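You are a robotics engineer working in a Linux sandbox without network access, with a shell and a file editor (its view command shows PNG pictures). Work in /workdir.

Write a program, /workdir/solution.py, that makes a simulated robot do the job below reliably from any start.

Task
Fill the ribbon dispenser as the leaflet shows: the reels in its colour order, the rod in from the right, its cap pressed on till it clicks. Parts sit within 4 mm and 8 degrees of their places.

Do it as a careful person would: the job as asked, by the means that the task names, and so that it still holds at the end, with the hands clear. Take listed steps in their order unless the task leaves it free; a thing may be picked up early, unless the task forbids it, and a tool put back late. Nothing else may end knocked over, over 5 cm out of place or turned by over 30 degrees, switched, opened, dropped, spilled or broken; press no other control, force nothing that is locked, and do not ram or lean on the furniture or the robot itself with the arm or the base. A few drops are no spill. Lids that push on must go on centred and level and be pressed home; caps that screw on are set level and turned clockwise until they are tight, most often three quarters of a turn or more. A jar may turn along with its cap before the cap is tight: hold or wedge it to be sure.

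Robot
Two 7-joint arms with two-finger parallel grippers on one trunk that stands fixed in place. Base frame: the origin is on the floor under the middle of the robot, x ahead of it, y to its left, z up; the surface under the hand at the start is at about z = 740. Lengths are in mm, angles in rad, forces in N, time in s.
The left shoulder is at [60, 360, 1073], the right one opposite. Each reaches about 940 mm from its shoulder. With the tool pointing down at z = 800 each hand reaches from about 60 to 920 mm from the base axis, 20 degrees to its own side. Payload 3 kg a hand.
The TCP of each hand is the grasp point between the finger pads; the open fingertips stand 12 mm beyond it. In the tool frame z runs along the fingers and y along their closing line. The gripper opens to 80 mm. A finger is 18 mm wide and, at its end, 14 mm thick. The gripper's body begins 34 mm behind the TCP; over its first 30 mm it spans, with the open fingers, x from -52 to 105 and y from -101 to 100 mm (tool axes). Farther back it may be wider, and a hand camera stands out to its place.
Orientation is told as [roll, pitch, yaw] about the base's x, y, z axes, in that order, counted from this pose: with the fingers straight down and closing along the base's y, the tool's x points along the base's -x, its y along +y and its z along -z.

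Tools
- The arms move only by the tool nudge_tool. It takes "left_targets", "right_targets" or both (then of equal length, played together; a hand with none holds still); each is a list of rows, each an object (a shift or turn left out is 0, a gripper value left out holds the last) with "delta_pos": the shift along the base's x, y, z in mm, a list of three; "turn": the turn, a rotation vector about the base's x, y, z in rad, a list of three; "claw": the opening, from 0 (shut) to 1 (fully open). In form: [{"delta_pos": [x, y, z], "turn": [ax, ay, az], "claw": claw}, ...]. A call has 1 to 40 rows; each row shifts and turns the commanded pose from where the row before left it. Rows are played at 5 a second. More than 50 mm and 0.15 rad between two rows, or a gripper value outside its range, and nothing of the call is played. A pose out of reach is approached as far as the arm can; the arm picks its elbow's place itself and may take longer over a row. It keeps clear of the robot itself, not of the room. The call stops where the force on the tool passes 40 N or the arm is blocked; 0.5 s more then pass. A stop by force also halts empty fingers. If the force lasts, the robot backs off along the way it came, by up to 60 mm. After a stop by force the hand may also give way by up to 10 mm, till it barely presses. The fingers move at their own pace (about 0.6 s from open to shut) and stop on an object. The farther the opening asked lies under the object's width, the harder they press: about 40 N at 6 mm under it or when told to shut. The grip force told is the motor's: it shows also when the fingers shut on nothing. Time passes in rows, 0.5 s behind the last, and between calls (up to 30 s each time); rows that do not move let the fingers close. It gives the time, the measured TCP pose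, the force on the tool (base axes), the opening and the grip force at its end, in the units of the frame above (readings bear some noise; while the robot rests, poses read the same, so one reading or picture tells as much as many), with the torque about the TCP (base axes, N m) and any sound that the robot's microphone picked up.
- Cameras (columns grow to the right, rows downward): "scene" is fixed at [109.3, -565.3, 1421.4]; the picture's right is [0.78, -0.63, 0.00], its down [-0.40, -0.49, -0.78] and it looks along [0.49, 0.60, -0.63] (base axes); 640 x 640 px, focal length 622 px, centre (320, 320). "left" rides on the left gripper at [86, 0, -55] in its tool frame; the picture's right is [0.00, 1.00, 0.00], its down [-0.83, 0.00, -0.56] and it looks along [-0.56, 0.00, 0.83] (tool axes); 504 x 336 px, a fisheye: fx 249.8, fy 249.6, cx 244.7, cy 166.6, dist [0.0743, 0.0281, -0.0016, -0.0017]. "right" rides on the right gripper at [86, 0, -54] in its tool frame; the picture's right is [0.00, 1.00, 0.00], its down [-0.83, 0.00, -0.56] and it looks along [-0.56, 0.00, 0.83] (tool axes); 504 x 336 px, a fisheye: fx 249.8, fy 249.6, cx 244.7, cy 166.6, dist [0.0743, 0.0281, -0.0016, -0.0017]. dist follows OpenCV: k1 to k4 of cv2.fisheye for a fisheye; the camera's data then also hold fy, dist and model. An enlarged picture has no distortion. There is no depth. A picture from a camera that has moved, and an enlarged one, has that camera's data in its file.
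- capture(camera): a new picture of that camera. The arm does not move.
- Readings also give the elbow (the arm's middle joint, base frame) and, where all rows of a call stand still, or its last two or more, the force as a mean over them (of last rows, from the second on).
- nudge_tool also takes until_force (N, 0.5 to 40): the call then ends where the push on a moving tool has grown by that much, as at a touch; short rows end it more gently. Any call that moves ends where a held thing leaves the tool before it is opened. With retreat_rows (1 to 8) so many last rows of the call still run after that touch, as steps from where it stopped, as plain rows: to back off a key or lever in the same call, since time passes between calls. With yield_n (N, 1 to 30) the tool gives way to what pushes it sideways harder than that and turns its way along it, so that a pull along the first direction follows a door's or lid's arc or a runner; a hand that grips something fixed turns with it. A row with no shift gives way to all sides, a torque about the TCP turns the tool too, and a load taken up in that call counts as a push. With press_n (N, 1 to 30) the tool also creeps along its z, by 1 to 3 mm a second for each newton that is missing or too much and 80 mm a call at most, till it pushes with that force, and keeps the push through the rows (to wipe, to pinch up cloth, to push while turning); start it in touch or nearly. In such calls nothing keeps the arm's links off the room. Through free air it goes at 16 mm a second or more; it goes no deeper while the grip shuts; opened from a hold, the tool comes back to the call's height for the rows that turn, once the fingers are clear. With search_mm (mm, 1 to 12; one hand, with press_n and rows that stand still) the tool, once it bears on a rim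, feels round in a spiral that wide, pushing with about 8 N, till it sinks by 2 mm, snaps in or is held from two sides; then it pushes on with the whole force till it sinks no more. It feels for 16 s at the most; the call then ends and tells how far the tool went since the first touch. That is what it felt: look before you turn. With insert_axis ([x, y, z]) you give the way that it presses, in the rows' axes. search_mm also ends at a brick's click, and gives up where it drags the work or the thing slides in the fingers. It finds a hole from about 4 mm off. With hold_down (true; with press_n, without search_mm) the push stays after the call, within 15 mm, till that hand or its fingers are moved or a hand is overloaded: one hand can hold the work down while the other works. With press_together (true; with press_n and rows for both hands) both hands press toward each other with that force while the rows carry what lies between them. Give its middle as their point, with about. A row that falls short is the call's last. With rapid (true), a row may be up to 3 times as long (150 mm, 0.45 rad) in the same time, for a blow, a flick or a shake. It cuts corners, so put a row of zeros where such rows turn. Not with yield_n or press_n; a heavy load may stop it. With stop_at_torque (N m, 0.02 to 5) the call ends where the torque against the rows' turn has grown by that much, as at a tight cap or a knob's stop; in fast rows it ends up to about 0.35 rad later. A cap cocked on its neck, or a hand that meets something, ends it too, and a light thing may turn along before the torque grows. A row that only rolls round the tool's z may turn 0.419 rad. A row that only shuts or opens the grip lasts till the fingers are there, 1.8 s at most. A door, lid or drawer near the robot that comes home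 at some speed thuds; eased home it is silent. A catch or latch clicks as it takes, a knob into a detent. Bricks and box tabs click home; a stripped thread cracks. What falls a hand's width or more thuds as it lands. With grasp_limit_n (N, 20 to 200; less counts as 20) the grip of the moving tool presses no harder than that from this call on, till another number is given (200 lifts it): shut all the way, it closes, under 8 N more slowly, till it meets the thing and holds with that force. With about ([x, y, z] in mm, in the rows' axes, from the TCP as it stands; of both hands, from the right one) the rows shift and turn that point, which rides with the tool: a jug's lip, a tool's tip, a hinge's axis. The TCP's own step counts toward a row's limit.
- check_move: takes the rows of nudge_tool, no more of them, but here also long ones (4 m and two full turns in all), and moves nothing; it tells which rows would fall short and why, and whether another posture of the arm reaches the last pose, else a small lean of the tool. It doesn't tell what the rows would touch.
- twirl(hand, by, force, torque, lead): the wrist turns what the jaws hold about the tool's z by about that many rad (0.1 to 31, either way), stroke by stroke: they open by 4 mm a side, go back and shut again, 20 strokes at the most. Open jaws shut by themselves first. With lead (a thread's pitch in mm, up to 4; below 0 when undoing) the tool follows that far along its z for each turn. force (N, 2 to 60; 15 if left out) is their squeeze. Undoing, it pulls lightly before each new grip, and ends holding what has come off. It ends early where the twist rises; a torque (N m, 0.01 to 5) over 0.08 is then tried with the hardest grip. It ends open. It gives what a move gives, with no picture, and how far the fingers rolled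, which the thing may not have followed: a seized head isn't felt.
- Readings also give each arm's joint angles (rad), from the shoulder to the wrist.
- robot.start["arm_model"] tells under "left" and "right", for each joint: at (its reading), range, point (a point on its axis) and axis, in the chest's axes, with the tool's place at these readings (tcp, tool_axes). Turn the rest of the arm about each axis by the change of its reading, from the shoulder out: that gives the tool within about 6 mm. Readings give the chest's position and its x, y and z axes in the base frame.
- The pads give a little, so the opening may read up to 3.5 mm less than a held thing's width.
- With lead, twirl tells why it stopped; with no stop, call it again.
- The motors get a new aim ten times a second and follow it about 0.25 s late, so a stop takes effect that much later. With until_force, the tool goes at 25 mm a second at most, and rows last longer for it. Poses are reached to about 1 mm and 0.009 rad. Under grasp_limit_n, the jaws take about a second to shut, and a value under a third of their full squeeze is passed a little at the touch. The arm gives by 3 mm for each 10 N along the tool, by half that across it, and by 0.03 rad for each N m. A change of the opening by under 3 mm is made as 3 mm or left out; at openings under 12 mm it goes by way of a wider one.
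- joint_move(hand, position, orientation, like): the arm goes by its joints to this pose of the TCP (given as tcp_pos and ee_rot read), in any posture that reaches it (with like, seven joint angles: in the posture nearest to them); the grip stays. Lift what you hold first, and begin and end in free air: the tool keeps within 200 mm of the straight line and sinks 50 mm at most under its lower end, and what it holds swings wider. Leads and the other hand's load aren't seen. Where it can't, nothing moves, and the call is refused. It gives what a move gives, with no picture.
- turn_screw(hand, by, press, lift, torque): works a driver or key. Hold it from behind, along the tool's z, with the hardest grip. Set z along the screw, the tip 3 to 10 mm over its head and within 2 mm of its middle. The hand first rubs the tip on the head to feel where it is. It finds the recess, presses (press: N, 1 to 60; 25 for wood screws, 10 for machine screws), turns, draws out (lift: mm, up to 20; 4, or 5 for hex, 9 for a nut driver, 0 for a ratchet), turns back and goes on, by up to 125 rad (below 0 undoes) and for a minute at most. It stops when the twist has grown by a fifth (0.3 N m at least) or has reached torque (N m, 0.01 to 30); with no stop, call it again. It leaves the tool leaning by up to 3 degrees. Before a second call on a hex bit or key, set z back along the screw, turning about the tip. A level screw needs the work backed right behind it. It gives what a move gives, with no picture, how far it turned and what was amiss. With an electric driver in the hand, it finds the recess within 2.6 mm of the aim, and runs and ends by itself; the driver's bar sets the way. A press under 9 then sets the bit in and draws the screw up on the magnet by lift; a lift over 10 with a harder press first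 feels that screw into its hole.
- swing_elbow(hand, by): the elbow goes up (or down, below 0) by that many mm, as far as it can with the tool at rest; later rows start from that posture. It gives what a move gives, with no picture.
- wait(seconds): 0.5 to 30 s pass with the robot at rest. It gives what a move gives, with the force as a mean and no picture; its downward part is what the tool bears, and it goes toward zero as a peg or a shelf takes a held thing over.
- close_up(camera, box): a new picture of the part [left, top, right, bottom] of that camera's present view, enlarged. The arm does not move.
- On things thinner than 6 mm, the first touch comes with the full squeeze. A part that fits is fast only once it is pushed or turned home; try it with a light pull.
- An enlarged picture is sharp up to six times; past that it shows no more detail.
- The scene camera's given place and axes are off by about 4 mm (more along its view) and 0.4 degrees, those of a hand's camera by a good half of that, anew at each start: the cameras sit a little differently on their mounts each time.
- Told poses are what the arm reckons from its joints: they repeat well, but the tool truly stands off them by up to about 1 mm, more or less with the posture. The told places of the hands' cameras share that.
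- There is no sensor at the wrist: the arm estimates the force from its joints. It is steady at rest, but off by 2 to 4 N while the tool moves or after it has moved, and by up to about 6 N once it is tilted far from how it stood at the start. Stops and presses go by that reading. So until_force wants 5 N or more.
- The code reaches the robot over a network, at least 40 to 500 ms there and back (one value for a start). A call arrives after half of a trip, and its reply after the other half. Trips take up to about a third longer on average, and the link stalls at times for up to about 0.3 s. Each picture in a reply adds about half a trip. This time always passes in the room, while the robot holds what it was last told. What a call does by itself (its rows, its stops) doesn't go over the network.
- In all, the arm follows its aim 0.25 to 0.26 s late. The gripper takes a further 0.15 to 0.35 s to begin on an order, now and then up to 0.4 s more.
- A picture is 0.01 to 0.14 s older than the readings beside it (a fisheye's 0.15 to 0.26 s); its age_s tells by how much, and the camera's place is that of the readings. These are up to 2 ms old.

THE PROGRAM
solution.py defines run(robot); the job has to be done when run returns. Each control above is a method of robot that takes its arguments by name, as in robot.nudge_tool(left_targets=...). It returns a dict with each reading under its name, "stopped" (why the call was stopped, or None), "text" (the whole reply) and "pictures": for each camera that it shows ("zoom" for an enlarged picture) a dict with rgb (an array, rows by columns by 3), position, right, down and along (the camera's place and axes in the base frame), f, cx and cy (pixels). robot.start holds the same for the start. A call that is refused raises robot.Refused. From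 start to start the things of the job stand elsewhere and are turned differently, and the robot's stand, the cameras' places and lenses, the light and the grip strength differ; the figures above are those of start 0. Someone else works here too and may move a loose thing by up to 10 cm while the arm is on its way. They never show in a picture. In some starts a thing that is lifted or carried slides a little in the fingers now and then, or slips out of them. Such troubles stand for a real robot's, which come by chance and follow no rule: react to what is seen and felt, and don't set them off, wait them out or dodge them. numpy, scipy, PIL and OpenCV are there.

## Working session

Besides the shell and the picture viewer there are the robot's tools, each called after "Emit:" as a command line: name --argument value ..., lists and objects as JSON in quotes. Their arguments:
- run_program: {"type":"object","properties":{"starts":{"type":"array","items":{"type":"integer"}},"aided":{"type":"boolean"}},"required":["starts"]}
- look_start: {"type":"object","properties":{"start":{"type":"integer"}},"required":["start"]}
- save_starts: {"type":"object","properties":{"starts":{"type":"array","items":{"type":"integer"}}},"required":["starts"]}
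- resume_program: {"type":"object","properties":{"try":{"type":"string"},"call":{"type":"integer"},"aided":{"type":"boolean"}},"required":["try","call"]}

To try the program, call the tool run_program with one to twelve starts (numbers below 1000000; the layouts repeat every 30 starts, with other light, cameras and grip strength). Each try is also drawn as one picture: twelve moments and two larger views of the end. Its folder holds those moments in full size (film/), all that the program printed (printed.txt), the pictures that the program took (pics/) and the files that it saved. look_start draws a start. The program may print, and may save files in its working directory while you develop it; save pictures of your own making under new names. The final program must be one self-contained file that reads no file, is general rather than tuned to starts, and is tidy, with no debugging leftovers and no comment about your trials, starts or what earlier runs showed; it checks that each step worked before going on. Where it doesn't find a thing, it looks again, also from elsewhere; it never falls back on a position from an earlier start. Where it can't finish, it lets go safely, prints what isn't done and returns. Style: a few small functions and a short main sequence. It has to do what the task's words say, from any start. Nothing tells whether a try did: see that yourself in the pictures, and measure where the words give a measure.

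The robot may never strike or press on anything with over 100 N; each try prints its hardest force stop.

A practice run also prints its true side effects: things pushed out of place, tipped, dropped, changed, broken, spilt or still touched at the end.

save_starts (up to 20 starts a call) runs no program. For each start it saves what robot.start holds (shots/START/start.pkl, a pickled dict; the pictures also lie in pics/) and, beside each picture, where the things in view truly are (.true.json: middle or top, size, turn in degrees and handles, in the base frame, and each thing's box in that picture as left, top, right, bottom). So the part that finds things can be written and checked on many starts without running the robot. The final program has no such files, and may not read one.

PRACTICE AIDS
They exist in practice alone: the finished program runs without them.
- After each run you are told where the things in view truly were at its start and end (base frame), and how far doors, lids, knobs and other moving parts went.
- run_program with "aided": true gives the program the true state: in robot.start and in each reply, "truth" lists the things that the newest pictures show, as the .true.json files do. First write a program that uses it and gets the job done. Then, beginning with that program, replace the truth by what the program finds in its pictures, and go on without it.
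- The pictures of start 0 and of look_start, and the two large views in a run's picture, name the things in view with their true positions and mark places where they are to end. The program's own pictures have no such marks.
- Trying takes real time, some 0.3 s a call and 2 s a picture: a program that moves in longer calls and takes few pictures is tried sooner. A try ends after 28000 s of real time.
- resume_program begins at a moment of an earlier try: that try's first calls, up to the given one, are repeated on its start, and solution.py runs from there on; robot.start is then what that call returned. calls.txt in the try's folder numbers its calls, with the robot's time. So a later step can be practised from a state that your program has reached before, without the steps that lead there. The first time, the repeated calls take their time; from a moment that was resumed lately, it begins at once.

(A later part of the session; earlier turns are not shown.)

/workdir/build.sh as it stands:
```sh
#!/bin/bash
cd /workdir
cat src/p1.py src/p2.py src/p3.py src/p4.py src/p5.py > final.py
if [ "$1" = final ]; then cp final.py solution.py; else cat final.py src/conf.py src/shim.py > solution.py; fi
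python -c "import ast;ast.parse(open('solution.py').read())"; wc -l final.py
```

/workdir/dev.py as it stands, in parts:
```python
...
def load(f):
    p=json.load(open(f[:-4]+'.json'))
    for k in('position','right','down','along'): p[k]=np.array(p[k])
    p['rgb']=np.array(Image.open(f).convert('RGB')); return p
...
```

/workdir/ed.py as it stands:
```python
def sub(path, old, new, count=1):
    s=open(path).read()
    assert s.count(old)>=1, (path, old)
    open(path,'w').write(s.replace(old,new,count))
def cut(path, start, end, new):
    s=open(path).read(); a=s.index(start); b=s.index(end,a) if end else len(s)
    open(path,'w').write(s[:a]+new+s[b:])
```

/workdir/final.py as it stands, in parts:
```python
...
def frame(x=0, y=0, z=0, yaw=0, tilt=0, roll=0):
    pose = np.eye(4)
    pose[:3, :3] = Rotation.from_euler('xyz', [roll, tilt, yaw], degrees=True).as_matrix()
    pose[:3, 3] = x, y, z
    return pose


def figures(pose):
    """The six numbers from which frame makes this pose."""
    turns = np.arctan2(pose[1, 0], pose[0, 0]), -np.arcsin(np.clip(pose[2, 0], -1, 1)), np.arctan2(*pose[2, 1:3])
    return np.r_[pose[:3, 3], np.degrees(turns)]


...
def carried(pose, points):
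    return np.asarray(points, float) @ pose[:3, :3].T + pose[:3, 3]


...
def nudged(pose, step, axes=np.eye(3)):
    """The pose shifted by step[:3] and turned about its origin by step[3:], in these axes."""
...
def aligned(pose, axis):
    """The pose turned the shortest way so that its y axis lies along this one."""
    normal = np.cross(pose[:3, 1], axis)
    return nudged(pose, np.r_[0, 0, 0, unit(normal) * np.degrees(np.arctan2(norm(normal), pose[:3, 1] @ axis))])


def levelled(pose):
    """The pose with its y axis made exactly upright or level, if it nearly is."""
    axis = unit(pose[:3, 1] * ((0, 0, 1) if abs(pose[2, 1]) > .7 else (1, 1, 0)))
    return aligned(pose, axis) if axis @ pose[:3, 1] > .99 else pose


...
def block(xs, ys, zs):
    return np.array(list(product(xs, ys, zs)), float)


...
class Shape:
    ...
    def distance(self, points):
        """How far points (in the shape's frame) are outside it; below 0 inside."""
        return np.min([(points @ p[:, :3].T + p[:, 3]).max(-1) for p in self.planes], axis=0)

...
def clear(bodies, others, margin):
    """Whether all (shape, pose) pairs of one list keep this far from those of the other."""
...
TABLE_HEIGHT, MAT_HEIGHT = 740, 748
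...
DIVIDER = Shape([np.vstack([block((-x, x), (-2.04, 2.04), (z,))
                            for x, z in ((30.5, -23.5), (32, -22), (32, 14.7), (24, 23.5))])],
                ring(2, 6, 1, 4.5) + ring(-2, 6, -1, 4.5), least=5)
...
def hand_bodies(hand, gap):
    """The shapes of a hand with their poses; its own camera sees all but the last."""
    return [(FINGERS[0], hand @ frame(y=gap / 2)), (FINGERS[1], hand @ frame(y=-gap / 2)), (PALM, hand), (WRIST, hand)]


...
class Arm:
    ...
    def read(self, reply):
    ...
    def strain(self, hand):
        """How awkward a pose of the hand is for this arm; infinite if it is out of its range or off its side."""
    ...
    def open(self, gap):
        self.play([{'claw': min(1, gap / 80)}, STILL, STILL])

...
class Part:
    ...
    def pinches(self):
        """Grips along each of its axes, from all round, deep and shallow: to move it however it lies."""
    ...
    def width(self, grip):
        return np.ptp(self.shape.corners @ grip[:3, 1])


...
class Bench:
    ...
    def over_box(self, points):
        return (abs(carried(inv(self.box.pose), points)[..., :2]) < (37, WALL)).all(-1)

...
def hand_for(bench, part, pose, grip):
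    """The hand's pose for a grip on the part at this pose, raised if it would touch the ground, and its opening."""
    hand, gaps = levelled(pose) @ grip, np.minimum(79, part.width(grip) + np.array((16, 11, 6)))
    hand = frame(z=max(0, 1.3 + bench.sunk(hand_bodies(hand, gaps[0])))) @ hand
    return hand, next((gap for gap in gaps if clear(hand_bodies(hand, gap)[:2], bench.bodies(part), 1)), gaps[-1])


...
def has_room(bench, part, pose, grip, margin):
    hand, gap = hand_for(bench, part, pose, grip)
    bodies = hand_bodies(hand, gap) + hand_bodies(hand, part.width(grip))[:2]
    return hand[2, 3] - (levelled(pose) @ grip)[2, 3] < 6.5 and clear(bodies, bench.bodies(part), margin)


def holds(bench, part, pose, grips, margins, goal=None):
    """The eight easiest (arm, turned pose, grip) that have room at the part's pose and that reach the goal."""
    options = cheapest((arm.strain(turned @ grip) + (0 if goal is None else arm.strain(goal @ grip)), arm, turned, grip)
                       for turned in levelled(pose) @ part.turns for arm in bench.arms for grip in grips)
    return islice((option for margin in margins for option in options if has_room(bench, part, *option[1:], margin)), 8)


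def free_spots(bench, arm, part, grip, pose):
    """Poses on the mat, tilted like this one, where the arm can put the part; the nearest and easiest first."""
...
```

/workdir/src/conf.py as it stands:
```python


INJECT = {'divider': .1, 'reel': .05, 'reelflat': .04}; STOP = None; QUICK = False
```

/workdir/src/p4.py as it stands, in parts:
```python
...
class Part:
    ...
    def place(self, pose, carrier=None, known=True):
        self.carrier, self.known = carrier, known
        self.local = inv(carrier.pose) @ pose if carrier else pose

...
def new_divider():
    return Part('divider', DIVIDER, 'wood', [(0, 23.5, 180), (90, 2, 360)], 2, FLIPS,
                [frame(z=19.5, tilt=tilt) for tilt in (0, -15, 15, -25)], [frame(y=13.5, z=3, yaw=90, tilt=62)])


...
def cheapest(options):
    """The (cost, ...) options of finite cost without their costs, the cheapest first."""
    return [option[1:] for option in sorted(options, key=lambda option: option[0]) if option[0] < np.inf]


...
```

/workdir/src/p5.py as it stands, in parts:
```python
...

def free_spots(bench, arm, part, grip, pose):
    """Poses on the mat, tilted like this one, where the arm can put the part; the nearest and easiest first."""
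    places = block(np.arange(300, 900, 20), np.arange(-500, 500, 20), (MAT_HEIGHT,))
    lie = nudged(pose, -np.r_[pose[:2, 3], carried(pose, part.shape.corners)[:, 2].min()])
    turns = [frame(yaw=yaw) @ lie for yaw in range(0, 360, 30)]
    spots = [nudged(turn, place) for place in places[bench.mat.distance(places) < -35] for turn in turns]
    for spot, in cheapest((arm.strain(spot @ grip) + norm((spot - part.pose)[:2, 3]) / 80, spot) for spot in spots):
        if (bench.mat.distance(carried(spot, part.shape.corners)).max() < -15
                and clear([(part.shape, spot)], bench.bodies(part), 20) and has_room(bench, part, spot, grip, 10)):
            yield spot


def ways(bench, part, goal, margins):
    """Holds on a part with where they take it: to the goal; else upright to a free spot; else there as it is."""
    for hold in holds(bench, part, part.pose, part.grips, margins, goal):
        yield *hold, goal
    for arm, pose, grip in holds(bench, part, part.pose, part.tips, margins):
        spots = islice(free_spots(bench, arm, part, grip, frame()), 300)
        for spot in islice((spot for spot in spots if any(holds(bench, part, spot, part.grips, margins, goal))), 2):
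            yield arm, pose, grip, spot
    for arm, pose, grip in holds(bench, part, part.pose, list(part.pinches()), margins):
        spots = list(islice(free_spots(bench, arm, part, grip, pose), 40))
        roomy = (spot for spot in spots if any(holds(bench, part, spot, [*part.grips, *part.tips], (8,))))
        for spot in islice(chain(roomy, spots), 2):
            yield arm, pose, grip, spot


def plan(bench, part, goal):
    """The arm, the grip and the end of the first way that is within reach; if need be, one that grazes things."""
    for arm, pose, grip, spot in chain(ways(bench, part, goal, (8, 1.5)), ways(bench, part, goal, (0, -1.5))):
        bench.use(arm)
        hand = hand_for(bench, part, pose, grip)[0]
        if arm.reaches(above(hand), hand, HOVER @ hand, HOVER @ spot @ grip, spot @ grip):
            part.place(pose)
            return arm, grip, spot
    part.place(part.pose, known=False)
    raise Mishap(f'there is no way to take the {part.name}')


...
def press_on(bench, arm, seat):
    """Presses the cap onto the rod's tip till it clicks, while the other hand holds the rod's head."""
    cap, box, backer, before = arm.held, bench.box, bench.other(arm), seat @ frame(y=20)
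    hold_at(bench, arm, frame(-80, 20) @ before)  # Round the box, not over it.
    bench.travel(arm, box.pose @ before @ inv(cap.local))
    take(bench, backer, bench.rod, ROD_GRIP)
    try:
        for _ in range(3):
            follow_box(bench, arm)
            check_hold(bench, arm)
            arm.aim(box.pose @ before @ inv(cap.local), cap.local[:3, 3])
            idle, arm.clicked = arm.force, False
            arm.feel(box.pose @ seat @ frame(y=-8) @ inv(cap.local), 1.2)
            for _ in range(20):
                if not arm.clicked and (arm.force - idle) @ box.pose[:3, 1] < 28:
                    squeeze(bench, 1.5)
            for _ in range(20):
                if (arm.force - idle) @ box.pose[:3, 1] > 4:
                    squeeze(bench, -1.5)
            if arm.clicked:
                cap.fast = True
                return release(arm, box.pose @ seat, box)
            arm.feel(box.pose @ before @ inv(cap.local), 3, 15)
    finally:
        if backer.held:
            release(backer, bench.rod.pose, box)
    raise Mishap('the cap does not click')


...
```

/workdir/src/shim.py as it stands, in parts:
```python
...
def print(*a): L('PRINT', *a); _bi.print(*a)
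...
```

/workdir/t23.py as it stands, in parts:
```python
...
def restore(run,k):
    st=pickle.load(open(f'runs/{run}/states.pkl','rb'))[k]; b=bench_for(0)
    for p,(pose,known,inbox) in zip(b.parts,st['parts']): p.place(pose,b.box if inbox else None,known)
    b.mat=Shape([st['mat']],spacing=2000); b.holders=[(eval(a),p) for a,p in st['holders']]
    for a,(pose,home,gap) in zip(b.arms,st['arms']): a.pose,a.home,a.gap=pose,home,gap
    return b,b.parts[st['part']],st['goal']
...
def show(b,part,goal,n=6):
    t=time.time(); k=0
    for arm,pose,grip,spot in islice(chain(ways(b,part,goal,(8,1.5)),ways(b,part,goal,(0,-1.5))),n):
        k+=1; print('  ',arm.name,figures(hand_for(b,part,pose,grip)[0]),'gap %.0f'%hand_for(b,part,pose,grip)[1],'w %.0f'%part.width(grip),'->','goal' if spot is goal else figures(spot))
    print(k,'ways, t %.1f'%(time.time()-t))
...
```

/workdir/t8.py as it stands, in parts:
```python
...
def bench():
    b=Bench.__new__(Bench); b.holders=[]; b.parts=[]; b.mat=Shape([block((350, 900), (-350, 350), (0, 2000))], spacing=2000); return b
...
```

```bash
cd /workdir && grep -n "check_move\|short" runs/029_start111/log.txt | head -5; cat > t31.py <<'E'
exec(open('t23.py').read().split("if __name__")[0])
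b,part,goal=restore('029_start111',5)
print(part.name,figures(part.pose))
for turned in levelled(part.pose)@part.turns:
    g=part.tips[0]; h=turned@g
    print(figures(h),[a.strain(h) for a in b.arms],figures(hand_for(b,part,turned,g)[0]),hand_for(b,part,turned,g)[1],[has_room(b,part,turned,g,m) for m in (8,1.5,0)])
for arm,pose,grip in holds(b,part,part.pose,part.tips,(8,1.5)):
    sp=list(islice(free_spots(b,arm,part,grip,frame()),300)); print(arm.name,len(sp),[figures(s) for s in sp[:3]])
show(b,part,goal,4)
E
python t31.py
```

```text
divider [580.6 120.  751.1 150.4  -0.  -89.8]
[ 579.1  117.3  737.6   60.4   28.  -180. ] [inf, inf] [ 579.1  117.3  987.    60.4   28.  -180. ] 79.0 [np.False_, np.False_, np.False_]
[579.1 117.3 764.6  60.4 -28.    0. ] [np.float64(1.5029111602654528), inf] [579.1 117.3 764.6  60.4 -28.    0. ] 79.0 [True, True, True]
left 0 []
left 0 []
   left [580.6 120.  761.3 -29.6   0.   -0. ] gap 63 w 47 -> [580.  120.  750.  150.4  -0.  -90. ]
   left [580.6 120.  761.3 -29.6   0.   -0. ] gap 63 w 47 -> [600.  120.  750.  150.4  -0.  -90. ]
   left [580.6 120.  761.3 -29.6   0.   -0. ] gap 63 w 47 -> [580.  120.  750.  -29.6   0.   90. ]
   left [580.6 120.  761.3 -29.6   0.   -0. ] gap 63 w 47 -> [600.  120.  750.  -29.6   0.   90. ]
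4 ways, t 2.7
```

```bash
cd /workdir && cat >> t31.py <<'E'
arm=b.arms[0]; grip=part.tips[0]
print(b.mat.corners[::2])
for yaw in range(0,360,30):
    spot=frame(580,120,771.5,yaw)
    hand,gap=hand_for(b,part,spot,grip)
    bodies = hand_bodies(hand, gap) + hand_bodies(hand, part.width(grip))[:2]
    print(yaw,figures(hand),gap,arm.strain(spot@grip),hand[2,3]-(spot@grip)[2,3],clear(bodies,b.bodies(part),10),clear([(part.shape, spot)], b.bodies(part), 20))
for p in b.parts: print(p.name,figures(p.pose),p.known)
E
python t31.py | tail -32
```

```text
   left [580.6 120.  761.3 -29.6   0.   -0. ] gap 63 w 47 -> [580.  120.  750.  -29.6   0.   90. ]
   left [580.6 120.  761.3 -29.6   0.   -0. ] gap 63 w 47 -> [600.  120.  750.  -29.6   0.   90. ]
4 ways, t 2.8
[[ 420.  270.    0.]
 [ 420. -420.    0.]
 [ 715. -420.    0.]
 [ 715.  270.    0.]]
0 [580.  133.5 774.5  90.   62.    0. ] 79.0 4.652500004390485 0.0 False True
30 [573.2 131.7 774.5 120.   62.    0. ] 79.0 inf 0.0 False True
60 [568.3 126.8 774.5 150.   62.    0. ] 79.0 inf 0.0 False True
90 [566.5 120.  774.5 180.   62.    0. ] 79.0 inf 0.0 False True
120 [ 568.3  113.2  774.5 -150.    62.     0. ] 79.0 inf 0.0 False True
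150 [ 573.2  108.3  774.5 -120.    62.     0. ] 79.0 6.420100509254391 0.0 False True
180 [580.  106.5 774.5 -90.   62.    0. ] 79.0 5.24636404824987 0.0 False True
210 [586.8 108.3 774.5 -60.   62.    0. ] 79.0 5.752990113037306 0.0 False True
240 [591.7 113.2 774.5 -30.   62.    0. ] 79.0 6.3990050621540115 0.0 False True
270 [593.5 120.  774.5  -0.   62.    0. ] 79.0 5.408394783798002 0.0 False True
300 [591.7 126.8 774.5  30.   62.    0. ] 79.0 3.753368503698316 0.0 False True
330 [586.8 131.7 774.5  60.   62.    0. ] 79.0 3.497711903139513 0.0 False True
dispenser [609.5 -75.  748.2   0.4  -0.    0. ] True
leaflet [778.8 -62.7 733.8  -3.9  -0.   -0. ] True
divider [608.9 -61.3 777.7   0.4  -0.    0. ] True
divider [580.6 120.  751.1 150.4  -0.  -89.8] True
divider [609.1 -88.8 777.7   0.4  -0.    0. ] True
divider [608.7 -33.8 777.7   0.4  -0.    0. ] True
red reel [ 739.2 -341.8  754.7    0.7    9.9   90.3] True
yellow reel [687.   68.6 758.5  -0.7  -0.   89.9] True
green reel [594.7 282.9 756.9   1.8   0.6  76.6] True
blue reel [ 638.2 -261.8  758.5    0.1    0.1   90.2] True
pink reel [673.9 194.2 758.9   0.1   0.1  90. ] True
rod [ 484.8 -354.3  763.8    0.     0.3    0.2] True
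cap [447.2 -36.  757.6  -1.9   0.   90. ] True
```

```bash
cd /workdir && cat > e4.py <<'E'
from ed import *
sub('src/p5.py', """    for spot, in cheapest((arm.strain(spot @ grip) + norm((spot - part.pose)[:2, 3]) / 80, spot) for spot in spots):
        if (bench.mat.distance(carried(spot, part.shape.corners)).max() < -15
                and clear([(part.shape, spot)], bench.bodies(part), 20) and has_room(bench, part, spot, grip, 10)):
            yield spot
""", """    spots = cheapest((arm.strain(spot @ grip) + norm((spot - part.pose)[:2, 3]) / 80, spot) for spot in spots)
    for margin, (spot,) in product((10, 4), spots):
        if (bench.mat.distance(carried(spot, part.shape.corners)).max() < -15 and clear(
                [(part.shape, spot)], bench.bodies(part), 2 * margin) and has_room(bench, part, spot, grip, margin)):
            yield spot
""")
sub('src/p4.py', "[frame(y=13.5, z=3, yaw=90, tilt=62)])", "\n                [frame(y=13.5, z=3, yaw=90, tilt=62), frame(x=24, z=14, tilt=58)])")
sub('src/p4.py', "for tilt in (0, -15, 15, -25)], \n", "for tilt in (0, -15, 15, -25)],\n")
sub('src/p5.py', "frame(-80, 20) @ before", "frame(-80, 20, 15) @ before")
E
python e4.py && ./build.sh && cat > t32.py <<'E'
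exec(open('t23.py').read().split("if __name__")[0])
import sys,glob
def first(b,part,goal):
    return next(chain(ways(b,part,goal,(8,1.5)),ways(b,part,goal,(0,-1.5))),None)
def settle(part,spot):
    y=spot[:3,1]
    if abs(y[2])>.12 and abs(y[2])<.999:
        p=aligned(spot,np.array([0,0,np.sign(y[2])]))
    else: p=spot
    return nudged(p,(0,0,748-carried(p,part.shape.corners)[:,2].min()))
def solve(b,part,goal):
    tr=[]
    for k in range(5):
        t=time.time(); w=first(b,part,goal)
        if w is None: return tr+['NONE']
        arm,pose,grip,spot=w
        if spot is goal: return tr+['goal']
        tr.append('%s%s(%.0fs)'%(arm.name[0],'tip' if any(grip is g for g in part.tips) else 'pinch%.0f'%part.width(grip),time.time()-t))
        part.place(settle(part,spot))
    return tr+['LOOP']
if __name__=='__main__':
    rng=np.random.default_rng(int(sys.argv[1])); kinds=sys.argv[2].split(',')
    runs={int(d.split('start')[-1])%30:d.split('/')[-1] for d in sorted(glob.glob('runs/02[2349]_*')+glob.glob('runs/019_*')) if glob.glob(d+'/states.pkl')}
    for lay,run in sorted(runs.items()):
      for kind in kinds:
        b,part,goal=restore(run,int(rng.integers(0,4)))
        if part.name!='divider': continue
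        for _ in range(100):
            R_={'flat':frame(roll=rng.choice([90,-90])),'up':frame(),'side':frame(tilt=rng.choice([90,-90])),'down':frame(tilt=180)}[kind]
            p=b.box.pose@frame(rng.uniform(-150,-55),rng.uniform(-80,200),0,rng.uniform(0,360) if kind=='flat' else rng.uniform(-40,40))@R_
            p=nudged(p,(0,0,748-carried(p,DIVIDER.corners)[:,2].min()))
            if clear([(DIVIDER,p)],b.bodies(part),0): break
        part.place(p); print(run,kind,figures(inv(b.box.pose)@p),*solve(b,part,goal),flush=True)
E
(timeout 560 python t32.py 1 flat,side > /tmp/a1.txt &  timeout 560 python t32.py 2 flat,up > /tmp/a2.txt; wait); cat /tmp/a1.txt /tmp/a2.txt | grep -v "\] goal" | cut -c1-170
```

```text
1227 final.py
024_start60 flat [-78.4  70.7   1.7 118.7  -0.   90. ] lpinch64(0s) lpinch64(0s) ltip(0s) goal
024_start60 side [-121.2   47.    32.   -29.3  -90.     0. ] rtip(0s) goal
024_start61 flat [-56.8 189.3   1.3 -99.1  -0.   90. ] ltip(1s) goal
024_start61 side [-123.7  -35.    31.3   37.6  -90.     0. ] ltip(0s) goal
029_start122 flat [-146.2   68.     1.7  165.4   -0.    90. ] lpinch47(0s) ltip(0s) goal
029_start122 side [-70.2  62.7  31.5   0.9  90.    0. ] lpinch4(0s) lpinch4(0s) lpinch4(0s) lpinch4(0s) lpinch4(0s) LOOP
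029_start124 flat [-72.1 111.3   2.  -76.6  -0.  -90. ] lpinch47(1s) ltip(1s) goal
029_start124 side [-73.8 -26.4  32.  -33.5  90.    0. ] rpinch4(0s) rpinch4(0s) rpinch4(0s) rpinch4(0s) rpinch4(0s) LOOP
023_start36 flat [-66.7  52.1   2.   98.7  -0.  -90. ] lpinch64(1s) ltip(1s) goal
023_start36 side [-88.7 121.6  31.4  26.8  90.    0. ] lpinch4(0s) ltip(0s) goal
023_start38 flat [-147.7  108.6    1.6  -29.1   -0.    90. ] ltip(0s) goal
023_start38 side [-134.4   25.    31.5  -14.7  -90.     0. ] ltip(0s) goal
024_start69 flat [-112.4  -78.4    2.    94.5   -0.   -90. ] rpinch47(1s) rtip(0s) goal
024_start69 side [-139.9   97.3   32.    -9.6   90.     0. ] rpinch4(0s) ltip(0s) goal
023_start40 flat [-117.5   72.2    2.    70.7   -0.   -90. ] rtip(1s) goal
023_start40 side [-126.9   -8.1   31.4  -34.1  -90.     0. ] rtip(0s) goal
029_start101 flat [ -86.8   47.7    1.4 -148.9   -0.   -90. ] rpinch47(1s) rtip(1s) goal
029_start101 side [-81.   22.2  31.2  -4.1 -90.    0. ] rtip(0s) goal
024_start72 flat [-130.7   -0.5    1.1  113.1   -0.    90. ] rpinch64(0s) ltip(1s) goal
024_start72 side [-77.9  87.2  32.   33.4 -90.    0. ] ltip(0s) goal
029_start103 flat [-142.7   56.8    1.2   76.6   -0.   -90. ] rtip(0s) goal
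029_start103 side [-100.1  -38.3   31.1   37.2  -90.     0. ] ltip(0s) goal
029_start105 flat [-69.5 -45.2   1.6 -95.9  -0.   90. ] ltip(1s) goal
029_start105 side [-112.7  -15.1   31.5   27.3   90.     0. ] lpinch4(0s) lpinch4(0s) ltip(0s) goal
029_start107 flat [ -90.6  114.2    1.6 -172.3   -0.    90. ] lpinch64(1s) ltip(1s) goal
029_start107 side [-78.   20.7  31.4  11.3 -90.    0. ] ltip(0s) goal
024_start78 flat [-102.1  -75.3    1.5  177.7   -0.    90. ] lpinch47(1s) rtip(1s) goal
024_start78 side [-64.  -75.3  31.6 -15.7  90.    0. ] lpinch4(0s) rtip(0s) goal
029_start109 flat [-69.3  89.6   1.5 -69.8  -0.  -90. ] lpinch64(1s) rtip(0s) goal
029_start109 side [-114.7   53.6   31.5  -29.8   90.     0. ] lpinch4(0s) lpinch4(0s) lpinch4(0s) lpinch4(0s) lpinch4(0s) LOOP
022_start20 flat [-80.4  88.5   1.6 103.5  -0.  -90. ] rtip(1s) goal
022_start20 side [-126.1  -58.9   31.5   37.   -90.     0. ] rtip(0s) goal
029_start111 flat [-99.7  91.2   1.6  12.2  -0.  -90. ] lpinch47(1s) ltip(1s) goal
029_start111 side [-85.9  79.8  31.8 -27.3  90.    0. ] lpinch4(0s) rpinch4(0s) rpinch4(0s) rpinch4(0s) rpinch4(0s) LOOP
029_start113 flat [-101.5  -39.7    2.  -101.7   -0.   -90. ] lpinch64(1s) ltip(1s) goal
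029_start113 side [-137.3  -67.1   32.   -26.    90.     0. ] lpinch4(0s) rtip(0s) goal
022_start24 flat [-138.8   20.9    2.2   33.7   -0.   -90. ] rtip(1s) goal
022_start24 side [-125.3   -6.    32.   -16.9  -90.     0. ] ltip(0s) goal
029_start115 flat [-88.2  89.8   1.1  12.3  -0.   90. ] lpinch47(1s) ltip(1s) goal
029_start115 side [-84.9 -36.2  31.   -9.1  90.    0. ] rpinch4(0s) rpinch4(0s) rpinch4(0s) rpinch4(0s) rpinch4(0s) LOOP
024_start86 flat [-129.4   36.1    2.   166.8   -0.    90. ] lpinch64(0s) ltip(1s) goal
024_start86 side [-119.9  -74.    32.    26.1  -90.     0. ] rtip(0s) goal
029_start117 flat [-58.5 130.9   1.3 121.6  -0.   90. ] rpinch47(1s) rtip(1s) goal
029_start117 side [-113.3   15.    32.    30.    90.     0. ] rpinch4(0s) rpinch4(0s) rpinch4(0s) rpinch4(0s) rpinch4(0s) LOOP
024_start88 flat [-62.   94.2   1.3  42.   -0.   90. ] rpinch64(1s) ltip(1s) goal
024_start88 side [-105.7  -54.2   32.    10.5   90.     0. ] lpinch4(0s) rtip(0s) goal
029_start119 flat [-84.2 -34.2   1.7   8.6  -0.   90. ] rpinch47(0s) rtip(0s) goal
029_start119 side [-58.4 100.8  31.7  35.8  90.    0. ] lpinch4(0s) lpinch4(0s) lpinch4(0s) lpinch4(0s) lpinch4(0s) LOOP
024_start60 flat [-132.1  -64.6    1.4   99.    -0.    90. ] lpinch64(1s) lpinch64(0s) lpinch64(0s) lpinch64(0s) lpinch64(0s) LOOP
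024_start61 flat [-76.3   9.1   1.3 -27.3  -0.   90. ] rpinch47(1s) rtip(1s) goal
029_start122 flat [-100.9   86.2    1.6  -49.6   -0.   -90. ] lpinch64(0s) lpinch64(0s) lpinch64(0s) lpinch64(0s) lpinch64(0s) LOOP
029_start124 flat [-117.8   66.4    1.7   77.8   -0.    90. ] rpinch64(0s) ltip(1s) goal
023_start36 flat [-111.3  -25.1    1.4   61.8   -0.   -90. ] ltip(1s) goal
023_start38 flat [-107.2   56.8    1.6 -136.7   -0.   -90. ] lpinch47(1s) ltip(1s) goal
024_start69 flat [-148.8    3.1    1.7    3.5   -0.   -90. ] rtip(0s) goal
023_start40 flat [-145.3   29.1    2.1  131.8   -0.    90. ] rpinch64(0s) rpinch64(0s) rtip(1s) goal
029_start101 flat [-91.7  -0.1   1.4 -32.5  -0.   90. ] rpinch47(1s) rtip(1s) goal
024_start72 flat [-132.4   47.9    0.8 -119.3   -0.   -90. ] lpinch64(0s) lpinch64(0s) lpinch64(0s) lpinch64(0s) lpinch64(0s) LOOP
029_start103 flat [-141.8   -8.6    1.2 -136.5   -0.   -90. ] rtip(0s) goal
029_start105 flat [-58.1 184.3   1.6  88.1  -0.   90. ] lpinch64(1s) rtip(1s) goal
029_start107 flat [-135.4   29.4    1.6 -155.2   -0.   -90. ] lpinch47(1s) ltip(1s) goal
024_start78 flat [-109.9    2.7    1.3 -125.6   -0.    90. ] rtip(1s) goal
029_start109 flat [-75.  123.8   2.  -33.1  -0.   90. ] lpinch47(1s) rtip(0s) goal
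022_start20 flat [-83.5  -0.6   2.  175.5  -0.  -90. ] rpinch47(1s) rtip(1s) goal
029_start111 flat [-124.8  -76.7    1.8  -38.7   -0.    90. ] rtip(1s) goal
029_start113 flat [-58.5 196.6   1.4  88.4  -0.  -90. ] ltip(1s) goal
022_start24 flat [-141.6  -37.8    2.    16.1   -0.    90. ] rpinch47(0s) rtip(1s) goal
029_start115 flat [-60.7  93.    1.3  57.1  -0.  -90. ] lpinch64(1s) ltip(1s) goal
024_start86 flat [-123.7   37.3    1.3   96.3   -0.   -90. ] lpinch47(1s) rtip(0s) goal
029_start117 flat [-132.9    4.1    1.2   20.3   -0.    90. ] rpinch47(0s) ltip(1s) goal
024_start88 flat [-139.6   40.4    1.3  159.6   -0.    90. ] lpinch64(1s) rtip(1s) goal
029_start119 flat [-139.9   49.5    1.5   85.2   -0.    90. ] lpinch64(1s) rtip(0s) goal
```

```bash
cd /workdir && cat > e4.py <<'E'
from ed import *
cut('src/p5.py', "    for arm, pose, grip in holds(bench, part, part.pose, list(part.pinches()), margins):", "def plan(", """    pinches = list(holds(bench, part, part.pose, list(part.pinches()), margins))
    for arm, pose, grip in pinches[::3]:
        for spot in islice(free_spots(bench, arm, part, grip, pose), 0, 500, 7):
            if any(chain(holds(bench, part, spot, part.grips, (8,), goal), holds(bench, part, spot, part.tips, (8,)))):
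                yield arm, pose, grip, spot
                break
    for arm, pose, grip in pinches:
        for spot in islice(free_spots(bench, arm, part, grip, pose), 2):
            yield arm, pose, grip, spot


""")
E
python e4.py && ./build.sh && (timeout 560 python t32.py 1 flat,side > /tmp/a1.txt &  timeout 560 python t32.py 2 flat,up > /tmp/a2.txt; wait); cat /tmp/a1.txt /tmp/a2.txt | grep -v "\] goal" | sed 's/.*\] //; s/\b[lr]//g; s/[0-9]*([0-9]s)//g' | sort | uniq -c;  grep -h "LOOP\|NONE" /tmp/a1.txt /tmp/a2.txt
```

```text
1231 final.py
      1 pinch goal
     47 pinch tip goal
     24 tip goal
```

```bash
cd /workdir && cat > t33.py <<'E'
exec(open('t32.py').read().split("if __name__")[0])
def settle(part,spot):
    y=spot[:3,1]; p=spot
    if .12<abs(y[2])<.999: p=aligned(spot,np.array([0,0,np.sign(y[2])]))
    return nudged(p,(0,0,748-carried(p,part.shape.corners)[:,2].min()))
rng=np.random.default_rng(int(sys.argv[1])); kinds=sys.argv[2].split(',')
runs={int(d.split('start')[-1])%30:d.split('/')[-1] for d in sorted(glob.glob('runs/02[249]_*')) if glob.glob(d+'/states.pkl')}
for lay,run in sorted(runs.items()):
    S=pickle.load(open(f'runs/{run}/states.pkl','rb'))
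    for kind in kinds:
        ks=[k for k,s in enumerate(S) if s['part'] in {'r':range(6,11),'o':[11],'c':[12]}[kind[0]]]
        if not ks: continue
        b,part,goal=restore(run,int(rng.choice(ks)))
        for _ in range(300):
            R_={'rup':frame(),'rflat':frame(roll=90),'cside':frame(),'cup':frame(roll=-90),'cdown':frame(roll=90),'od':frame(roll=-2.5)}[kind]
            p=b.box.pose@frame(rng.uniform(-170,110),rng.uniform(-330,330),0,rng.uniform(0,360))@R_@frame(*-part.shape.middle)
            p=nudged(p,(0,0,748-carried(p,part.shape.corners)[:,2].min()))
            if clear([(part.shape,p)],b.bodies(part),0) and not b.over_box(carried(p,part.shape.middle)) and (kind[0]=='o' or not clear([(part.shape,p)],b.bodies(part),25)): break
        part.place(p); print(run,kind,figures(inv(b.box.pose)@p),kind,*solve(b,part,goal),flush=True)
E
(timeout 570 python t33.py 1 rup,rflat,od > /tmp/a1.txt &  timeout 570 python t33.py 2 cside,cup,cdown,rup > /tmp/a2.txt; wait); cat /tmp/a1.txt /tmp/a2.txt | sed 's/.*\] //; s/ [lr]/ /g; s/[0-9]*([0-9]s)//g' | sort | uniq -c;  grep -h "LOOP\|NONE" /tmp/a1.txt /tmp/a2.txt
```

```text
Traceback (most recent call last):
Traceback (most recent call last):
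  File "/workdir/t33.py", line 1, in <module>
    exec(open('t32.py').read().split("if __name__")[0])
    ~~~~^^^^^^^^^^^^^^^^^^^^^^^^^^^^^^^^^^^^^^^^^^^^^^^
  File "<string>", line 1
    exec(open('t23.py').read().split("
                                     ^
SyntaxError: unterminated string literal (detected at line 1)
  File "/workdir/t33.py", line 1, in <module>
    exec(open('t32.py').read().split("if __name__")[0])
    ~~~~^^^^^^^^^^^^^^^^^^^^^^^^^^^^^^^^^^^^^^^^^^^^^^^
  File "<string>", line 1
    exec(open('t23.py').read().split("
                                     ^
SyntaxError: unterminated string literal (detected at line 1)
```

```bash
cd /workdir && sed -i '1s/.*/exec(open("t32.py").read().rsplit("if __name__",1)[0])/' t33.py && (timeout 570 python t33.py 1 rup,rflat,od > /tmp/a1.txt &  timeout 570 python t33.py 2 cside,cup,cdown,rup > /tmp/a2.txt; wait); cat /tmp/a1.txt /tmp/a2.txt | sed 's/.*\] //; s/ [lr]/ /g; s/[0-9]*([0-9]s)//g' | sort | uniq -c;  grep -h "LOOP\|NONE" /tmp/a1.txt /tmp/a2.txt
```

```text
      6 cdown goal
      7 cdown pinch goal
      1 cside goal
      6 cside pinch goal
      3 cside pinch pinch pinch pinch pinch LOOP
      4 cside pinch tip goal
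      1 cup pinch pinch pinch pinch pinch LOOP
      1 cup pinch pinch pinch22(10s) pinch22(10s) pinch LOOP
      3 cup pinch tip goal
      1 cup pinch22(15s) pinch22(27s) pinch22(27s) pinch22(26s) pinch22(26s) LOOP
      1 cup pinch22(25s) pinch22(24s) pinch22(24s) pinch22(24s) pinch22(24s) LOOP
      6 cup tip goal
      7 od goal
      8 od pinch goal
      2 od pinch pinch pinch pinch pinch LOOP
      1 od pinch22(10s) pinch22(10s) pinch22(10s) pinch22(10s) pinch22(10s) LOOP
      1 rflat pinch tip goal
     18 rflat tip goal
     33 rup goal
024_start60 od [ 24.7 317.5  11.5 -99.1  -0.   -2.5] od lpinch22(10s) lpinch22(10s) lpinch22(10s) lpinch22(10s) lpinch22(10s) LOOP
024_start61 od [110.9 237.6  11.7 101.5  -0.   -2.5] od lpinch22(9s) lpinch22(9s) lpinch22(9s) lpinch22(9s) lpinch22(9s) LOOP
024_start86 od [  8.  146.7  10.8 137.2  -0.   -2.5] od lpinch22(9s) lpinch22(9s) lpinch22(9s) lpinch22(9s) lpinch22(9s) LOOP
024_start69 cup [-145.9 -161.7    9.3 -136.5   -0.   -90. ] cup rpinch22(15s) rpinch22(27s) rpinch22(27s) rpinch22(26s) rpinch22(26s) LOOP
024_start72 cup [-105.2 -286.9    9.1   60.7   -0.   -90. ] cup rpinch22(25s) rpinch22(24s) rpinch22(24s) rpinch22(24s) rpinch22(24s) LOOP
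029_start107 cside [-103.8 -217.1   11.1 -150.3   -0.     0. ] cside rpinch18(7s) rpinch18(7s) rpinch18(7s) rpinch18(7s) rpinch18(7s) LOOP
029_start107 cup [-58.2  15.2   9.1 117.   -0.  -90. ] cup rpinch22(1s) rpinch22(9s) rpinch22(9s) rpinch22(9s) rpinch22(9s) LOOP
024_start78 cside [ 56.5 -85.   11.2  72.3  -0.    0. ] cside rpinch22(2s) rpinch18(8s) rpinch18(8s) rpinch18(8s) rpinch18(8s) LOOP
022_start24 cside [ 44.  -87.4  10.8  51.1  -0.    0. ] cside rpinch22(1s) rpinch18(8s) rpinch18(8s) rpinch18(8s) rpinch18(8s) LOOP
022_start24 cup [-73.   -2.5   8.8  89.7  -0.  -90. ] cup lpinch22(1s) rpinch22(9s) rpinch22(10s) rpinch22(10s) rpinch22(9s) LOOP
```

```bash
cd /workdir && cat > e4.py <<'E'
from ed import *
cut('src/p5.py', "def free_spots(", "def plan(", '''def free_spots(bench, arm, part, grip, pose):
    """Poses spread over the mat, tilted like this one, where the arm can put the part; the easiest first."""
    places = block(np.arange(300, 900, 20), np.arange(-500, 500, 20), (MAT_HEIGHT,))
    lie = nudged(pose, -np.r_[pose[:2, 3], carried(pose, part.shape.corners)[:, 2].min()])
    spots = [(nudged(turn, place), (yaw, *place // 60)) for yaw in range(0, 360, 30)
             for turn in [frame(yaw=yaw) @ lie] for place in places[bench.mat.distance(places) < -35]]
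    spots = cheapest((arm.strain(spot @ grip) + norm((spot - part.pose)[:2, 3]) / 80, spot, cell) for spot, cell in spots)
    others, served = bench.bodies(part), set()
    for margin, (spot, cell) in product((10, 4), spots):
        if (cell not in served and bench.mat.distance(carried(spot, part.shape.corners)).max() < -15
                and clear([(part.shape, spot)], others, 2 * margin) and has_room(bench, part, spot, grip, margin)):
            served.add(cell)
            yield spot


def ways(bench, part, goal, margins):
    """Holds on a part with where they take it: to the goal; else upright to a free spot; else there as it is."""
    for hold in holds(bench, part, part.pose, part.grips, margins, goal):
        yield *hold, goal
    for arm, pose, grip in holds(bench, part, part.pose, part.tips, margins):
        spots = free_spots(bench, arm, part, grip, frame())
        for spot in islice((spot for spot in spots if any(holds(bench, part, spot, part.grips, margins, goal))), 2):
            yield arm, pose, grip, spot
    pinches = list(holds(bench, part, part.pose, list(part.pinches()), margins))
    for arm, pose, grip in pinches[::3]:
        for spot in free_spots(bench, arm, part, grip, pose):
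            if any(chain(holds(bench, part, spot, part.grips, (8,), goal), holds(bench, part, spot, part.tips, (8,)))):
                yield arm, pose, grip, spot
                break
    for arm, pose, grip in pinches:
        for spot in islice(free_spots(bench, arm, part, grip, pose), 2):
            yield arm, pose, grip, spot


''')
E
python e4.py && ./build.sh && (timeout 570 python t33.py 1 rup,rflat,od > /tmp/a1.txt &  timeout 570 python t33.py 2 cside,cup,cdown,rup > /tmp/a2.txt; wait); cat /tmp/a1.txt /tmp/a2.txt | sed 's/.*\] //; s/ [lr]/ /g; s/[0-9]*([0-9]s)//g' | sort | uniq -c;  grep -h "LOOP\|NONE" /tmp/a1.txt /tmp/a2.txt
```

```text
1233 final.py
      6 cdown goal
     10 cdown pinch goal
      1 cside NONE
      1 cside goal
      6 cside pinch goal
      3 cside pinch pinch pinch pinch pinch LOOP
      6 cside pinch tip goal
      1 cup pinch pinch22(19s) pinch22(20s) pinch22(21s) pinch22(22s) LOOP
      1 cup pinch pinch22(26s) pinch22(27s) pinch22(27s) pinch22(27s) LOOP
      4 cup pinch tip goal
      1 cup pinch22(13s) pinch22(26s) pinch22(25s) pinch22(25s) pinch22(24s) LOOP
      9 cup tip goal
      7 od goal
      9 od pinch goal
      2 od pinch pinch pinch pinch pinch LOOP
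      1 rflat pinch tip goal
     18 rflat tip goal
     36 rup goal
024_start60 od [ 24.7 317.5  11.5 -99.1  -0.   -2.5] od lpinch22(7s) lpinch22(7s) lpinch22(7s) lpinch22(7s) lpinch22(7s) LOOP
024_start86 od [  8.  146.7  10.8 137.2  -0.   -2.5] od lpinch22(7s) lpinch22(7s) lpinch22(7s) lpinch22(7s) lpinch22(7s) LOOP
024_start69 cup [-145.9 -161.7    9.3 -136.5   -0.   -90. ] cup rpinch22(13s) rpinch22(26s) rpinch22(25s) rpinch22(25s) rpinch22(24s) LOOP
029_start107 cside [-103.8 -217.1   11.1 -150.3   -0.     0. ] cside rpinch18(6s) rpinch18(6s) rpinch18(6s) rpinch18(6s) rpinch18(6s) LOOP
029_start107 cup [-58.2  15.2   9.1 117.   -0.  -90. ] cup rpinch22(2s) rpinch22(19s) rpinch22(20s) rpinch22(21s) rpinch22(22s) LOOP
024_start78 cside [ 56.5 -85.   11.2  72.3  -0.    0. ] cside rpinch22(1s) rpinch22(8s) rpinch22(8s) rpinch22(8s) rpinch22(8s) LOOP
029_start115 cup [  -4.1  -91.7    9.  -175.1   -0.   -90. ] cup rpinch22(7s) rpinch22(26s) rpinch22(27s) rpinch22(27s) rpinch22(27s) LOOP
029_start117 cside [-132.9 -159.3   11.   -27.1   -0.     0. ] cside rpinch22(8s) rpinch22(8s) rpinch22(8s) rpinch22(8s) rpinch22(8s) LOOP
024_start88 cside [54.1 44.8 10.5 32.9 -0.   0. ] cside NONE
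```

```bash
cd /workdir && cat > t34.py <<'E'
exec(open("t32.py").read().rsplit("if __name__",1)[0])
run='029_start117'
S=pickle.load(open(f'runs/{run}/states.pkl','rb')); k=[k for k,s in enumerate(S) if s['part']==12][0]
b,part,goal=restore(run,k)
part.place(b.box.pose@frame(-132.9,-159.3,11,-27.1))
pinches = list(holds(b, part, part.pose, list(part.pinches()), (8,1.5)))
for arm,pose,grip in pinches: print(arm.name,figures(pose@grip),part.width(grip),figures(pose))
arm,pose,grip=pinches[0]
sp=list(free_spots(b,arm,part,grip,pose)); print(len(sp))
for s in sp:
    l=figures(inv(b.box.pose)@s)
    if abs(l[1])<100:
        o=[(figures(t@g),b.arms[0].strain(t@g),hand_for(b,part,t,g)[0][2,3]-(t@g)[2,3],has_room(b,part,t,g,8)) for t in levelled(s)@part.turns for g in part.grips if b.arms[0].strain(t@g)<99]
        print(l,o[:2])
E
python t34.py | cut -c1-330 | head -40
```

```text
right [432.6 -94.8 774.9  65.1 -30.    0. ] 22.066000000000003 [436.2 -87.1 759.1 -24.9  -0.    0. ]
right [432.6 -94.8 774.9  65.1 -30.   -0. ] 22.066000000000006 [436.2 -87.1 759.1 155.1   0.  180. ]
right [432.6 -94.9 774.9  65.1 -30.   -0. ] 22.066000000000003 [436.2 -87.1 759.1 -24.9  90.    0. ]
right [432.6 -94.9 774.9  65.1 -30.   -0. ] 22.066000000000003 [436.2 -87.1 759.1 155.1 -90.  180. ]
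right [436.4 -96.6 774.4  56.6 -28.9  17.2] 22.066000000000003 [436.2 -87.1 759.1 -24.9  15.    0. ]
right [436.4 -96.6 774.4  56.6 -28.9  17.2] 22.066000000000006 [436.2 -87.1 759.1 155.1 -15.  180. ]
right [436.3 -96.7 774.3  56.6 -28.9  17.2] 22.066000000000003 [436.2 -87.1 759.1 -24.9 -75.    0. ]
right [436.3 -96.7 774.3  56.6 -28.9  17.2] 22.066000000000003 [436.2 -87.1 759.1 155.1  75.  180. ]
156
[-146.6  -91.6   11.  -117.1   -0.     0. ] [(array([427.1, -22.5, 761.9, -39.5,  43.1, -20.8]), np.float64(19.083346602590627), np.float64(10.262058777741004), np.False_)]
[-105.9  -73.1   11.   -87.1   -0.     0. ] [(array([467.5,   0.7, 759. ,   5.1,  61. ,   0. ]), np.float64(3.025662442581079), np.float64(14.31569597031637), np.False_), (array([467.5,   0.7, 762. ,   5.1,  45. ,   0. ]), np.float64(1.4774296263029143), np.float64(2.1162424049174433), False)]
[-125.9  -72.4   11.  -117.1   -0.     0. ] [(array([447.1,  -2.5, 761.9, -39.5,  43.1, -20.8]), np.float64(19.117116695648132), np.float64(10.262058777741004), np.False_)]
[-85.9 -73.9  11.  -87.1  -0.    0. ] [(array([487.5,   0.7, 759. ,   5.1,  61. ,   0. ]), np.float64(3.373424334106941), np.float64(20.31569597031637), np.False_), (array([487.5,   0.7, 762. ,   5.1,  45. ,   0. ]), np.float64(1.624403392257822), np.float64(2.1162424049174433), False)]
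[ -85.9  -73.9   11.  -117.1   -0.     0. ] [(array([487.1,  -2.5, 761.9, -39.5,  43.1, -20.8]), np.float64(19.552888460431323), np.float64(10.262058777741004), np.False_)]
[-106.6  -93.1   11.   -57.1   -0.     0. ] [(array([466.1, -15.7, 759. ,  35.1,  61. ,   0. ]), np.float64(2.7603954934839905), np.float64(14.31569597031637), np.False_), (array([466.1, -15.7, 762. ,  35.1,  45. ,   0. ]), np.float64(1.626853755822414), np.float64(2.1162424049174433), False)]
[-126.6  -92.3   11.  -147.1   -0.     0. ] []
[-85.9 -73.9  11.  -57.1  -0.    0. ] [(array([486.1,   4.3, 759. ,  35.1,  61. ,   0. ]), np.float64(2.8032452893626236), np.float64(20.31569597031637), np.False_), (array([486.1,   4.3, 762. ,  35.1,  45. ,   0. ]), np.float64(1.6392145068245931), np.float64(2.1162424049174433), False)]
[-105.9  -73.1   11.   -57.1   -0.     0. ] [(array([466.1,   4.3, 759. ,  35.1,  61. ,   0. ]), np.float64(2.7323965835081885), np.float64(14.31569597031637), np.False_), (array([466.1,   4.3, 762. ,  35.1,  45. ,   0. ]), np.float64(1.617743594427981), np.float64(2.1162424049174433), False)]
[-123.6  -12.4   11.   -87.1   -0.     0. ] [(array([447.5,  60.7, 759. ,   5.1,  61. ,   0. ]), np.float64(2.516125883042838), np.float64(14.31569597031637), np.False_), (array([447.5,  60.7, 762. ,   5.1,  45. ,   0. ]), np.float64(1.2990413739901594), np.float64(2.1162424049174433), False)]
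[-83.6 -13.9  11.  -87.1  -0.    0. ] [(array([487.5,  60.7, 759. ,   5.1,  61. ,   0. ]), np.float64(2.870178145864043), np.float64(20.31569597031637), np.False_), (array([487.5,  60.7, 762. ,   5.1,  45. ,   0. ]), np.float64(1.4068558690921031), np.float64(2.1162424049174433), False)]
[-125.9  -72.4   11.  -147.1   -0.     0. ] []
[-123.6  -12.4   11.  -117.1   -0.     0. ] [(array([446.8,  56.8, 759. , -24.9,  61. ,   0. ]), np.float64(3.017926509263014), np.float64(14.31569597031637), np.False_), (array([446.8,  56.8, 762. , -24.9,  45. ,   0. ]), np.float64(1.5460015924565496), np.float64(2.1162424049174433), False)]
[ -83.6  -13.9   11.  -117.1   -0.     0. ] [(array([486.8,  56.8, 759. , -24.9,  61. ,   0. ]), np.float64(3.6515771328417808), np.float64(20.31569597031637), np.False_), (array([486.8,  56.8, 762. , -24.9,  45. ,   0. ]), np.float64(1.7752689641268433), np.float64(2.1162424049174433), False)]
[-103.6  -13.2   11.   -57.1   -0.     0. ] [(array([466.1,  64.3, 759. ,  35.1,  61. ,   0. ]), np.float64(2.6885797087341343), np.float64(14.31569597031637), np.False_), (array([466.1,  64.3, 762. ,  35.1,  45. ,   0. ]), np.float64(1.6080314972686183), np.float64(2.1162424049174433), False)]
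[-83.6 -13.9  11.  -57.1  -0.    0. ] [(array([486.1,  64.3, 759. ,  35.1,  61. ,   0. ]), np.float64(2.7239473017913562), np.float64(20.31569597031637), np.False_), (array([486.1,  64.3, 762. ,  35.1,  45. ,   0. ]), np.float64(1.6137357676301842), np.float64(2.1162424049174433), False)]
[-106.6  -93.1   11.   -27.1   -0.     0. ] [(array([463.2, -13.2, 759. ,  65.1,  61. ,   0. ]), np.float64(3.5011684668328744), np.float64(14.31569597031637), np.False_), (array([463.2, -13.2, 762. ,  65.1,  45. ,   0. ]), np.float64(2.441193012689074), np.float64(2.1162424049174433), False)]
[-105.9  -73.1   11.   -27.1   -0.     0. ] [(array([463.2,   6.8, 759. ,  65.1,  61. ,   0. ]), np.float64(3.501167992918055), np.float64(14.31569597031637), np.False_), (array([463.2,   6.8, 762. ,  65.1,  45. ,   0. ]), np.float64(2.4413767346263735), np.float64(2.1162424049174433), False)]
[-85.9 -73.9  11.  -27.1  -0.    0. ] [(array([483.2,   6.8, 759. ,  65.1,  61. ,   0. ]), np.float64(3.5012266232986016), np.float64(14.31569597031637), np.False_), (array([483.2,   6.8, 762. ,  65.1,  45. ,   0. ]), np.float64(2.441168057120287), np.float64(2.1162424049174433), False)]
[-121.3   47.6   11.   -87.1   -0.     0. ] [(array([447.5, 120.7, 759. ,   5.1,  61. ,   0. ]), np.float64(2.405264380827928), np.float64(14.31569597031637), np.False_), (array([447.5, 120.7, 762. ,   5.1,  45. ,   0. ]), np.float64(1.2770115004673903), np.float64(2.1162424049174433), False)]
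[-81.4  46.1  11.  -87.1  -0.    0. ] [(array([487.5, 120.7, 759. ,   5.1,  61. ,   0. ]), np.float64(2.6129697817191833), np.float64(20.31569597031637), np.False_), (array([487.5, 120.7, 762. ,   5.1,  45. ,   0. ]), np.float64(1.3199839833119535), np.float64(2.1162424049174433), False)]
[-123.6  -12.4   11.  -147.1   -0.     0. ] [(array([444.9,  54.3, 761.9, -69.5,  43.1, -20.8]), np.float64(19.88133456876068), np.float64(10.262058777741004), np.False_)]
[-121.3   47.6   11.  -117.1   -0.     0. ] [(array([446.8, 116.8, 759. , -24.9,  61. ,   0. ]), np.float64(2.6992293500744577), np.float64(14.31569597031637), np.False_), (array([446.8, 116.8, 762. , -24.9,  45. ,   0. ]), np.float64(1.4611355458552229), np.float64(2.1162424049174433), False)]
[ -81.4   46.1   11.  -117.1   -0.     0. ] [(array([486.8, 116.8, 759. , -24.9,  61. ,   0. ]), np.float64(3.057691627844574), np.float64(20.31569597031637), np.False_), (array([486.8, 116.8, 762. , -24.9,  45. ,   0. ]), np.float64(1.5564950153548558), np.float64(2.1162424049174433), False)]
[-121.3   47.6   11.   -57.1   -0.     0. ] [(array([446.1, 124.3, 759. ,  35.1,  61. ,   0. ]), np.float64(2.6681118524302847), np.float64(14.31569597031637), np.False_), (array([446.1, 124.3, 762. ,  35.1,  45. ,   0. ]), np.float64(1.6069450502525762), np.float64(2.1162424049174433), False)]
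[-81.4  46.1  11.  -57.1  -0.    0. ] [(array([486.1, 124.3, 759. ,  35.1,  61. ,   0. ]), np.float64(2.6924546907485167), np.float64(20.31569597031637), np.False_), (array([486.1, 124.3, 762. ,  35.1,  45. ,   0. ]), np.float64(1.6080147796262931), np.float64(2.1162424049174433), False)]
[-145.8  -71.6   11.  -177.1   -0.     0. ] []
[-143.6  -11.7   11.   -27.1   -0.     0. ] [(array([423.2,  66.8, 759. ,  65.1,  61. ,   0. ]), np.float64(3.5119789882768195), np.float64(14.31569597031637), np.False_), (array([423.2,  66.8, 762. ,  65.1,  45. ,   0. ]), np.float64(2.4842837182120796), np.float64(2.1162424049174433), False)]
[-106.6  -93.1   11.     2.9   -0.     0. ] [(array([459.3, -12.5, 759. ,  95.1,  61. ,   0. ]), np.float64(4.891552830624871), np.float64(14.31569597031637), np.False_), (array([459.3, -12.5, 762. ,  95.1,  45. ,   0. ]), np.float64(3.8366008618310086), np.float64(2.1162424049174433), False)]
[-121.3   47.6   11.   -27.1   -0.     0. ] [(array([443.2, 126.8, 759. ,  65.1,  61. ,   0. ]), np.float64(3.507791190871511), np.float64(14.31569597031637), np.False_), (array([443.2, 126.8, 762. ,  65.1,  45. ,   0. ]), np.float64(2.4798516259948675), np.float64(2.1162424049174433), False)]
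[-143.6  -11.7   11.  -177.1   -0.     0. ] []
```

```bash
cd /workdir && cat >> t34.py <<'E'
print('-----')
for s in sp:
    l=figures(inv(b.box.pose)@s)
    o=[max([m for m in (-9,0,2,4,6,8) if m==-9 or has_room(b,part,t,g,m)]) for t in levelled(s)@part.turns for g in part.grips if b.arms[0].strain(t@g)<99]
    if o and max(o)>-9: print(l,o)
E
python t34.py | sed -n '/-----/,$p' | cut -c1-130 | head -40
```

```text
-----
[-139.1  108.3   11.   -27.1   -0.     0. ] [-9, 0, -9, -9, -9, -9]
[-142.8    8.3   11.     2.9   -0.     0. ] [-9, 4, -9, -9, -9]
[-141.3   48.3   11.     2.9   -0.     0. ] [-9, 2, -9, -9, -9]
```

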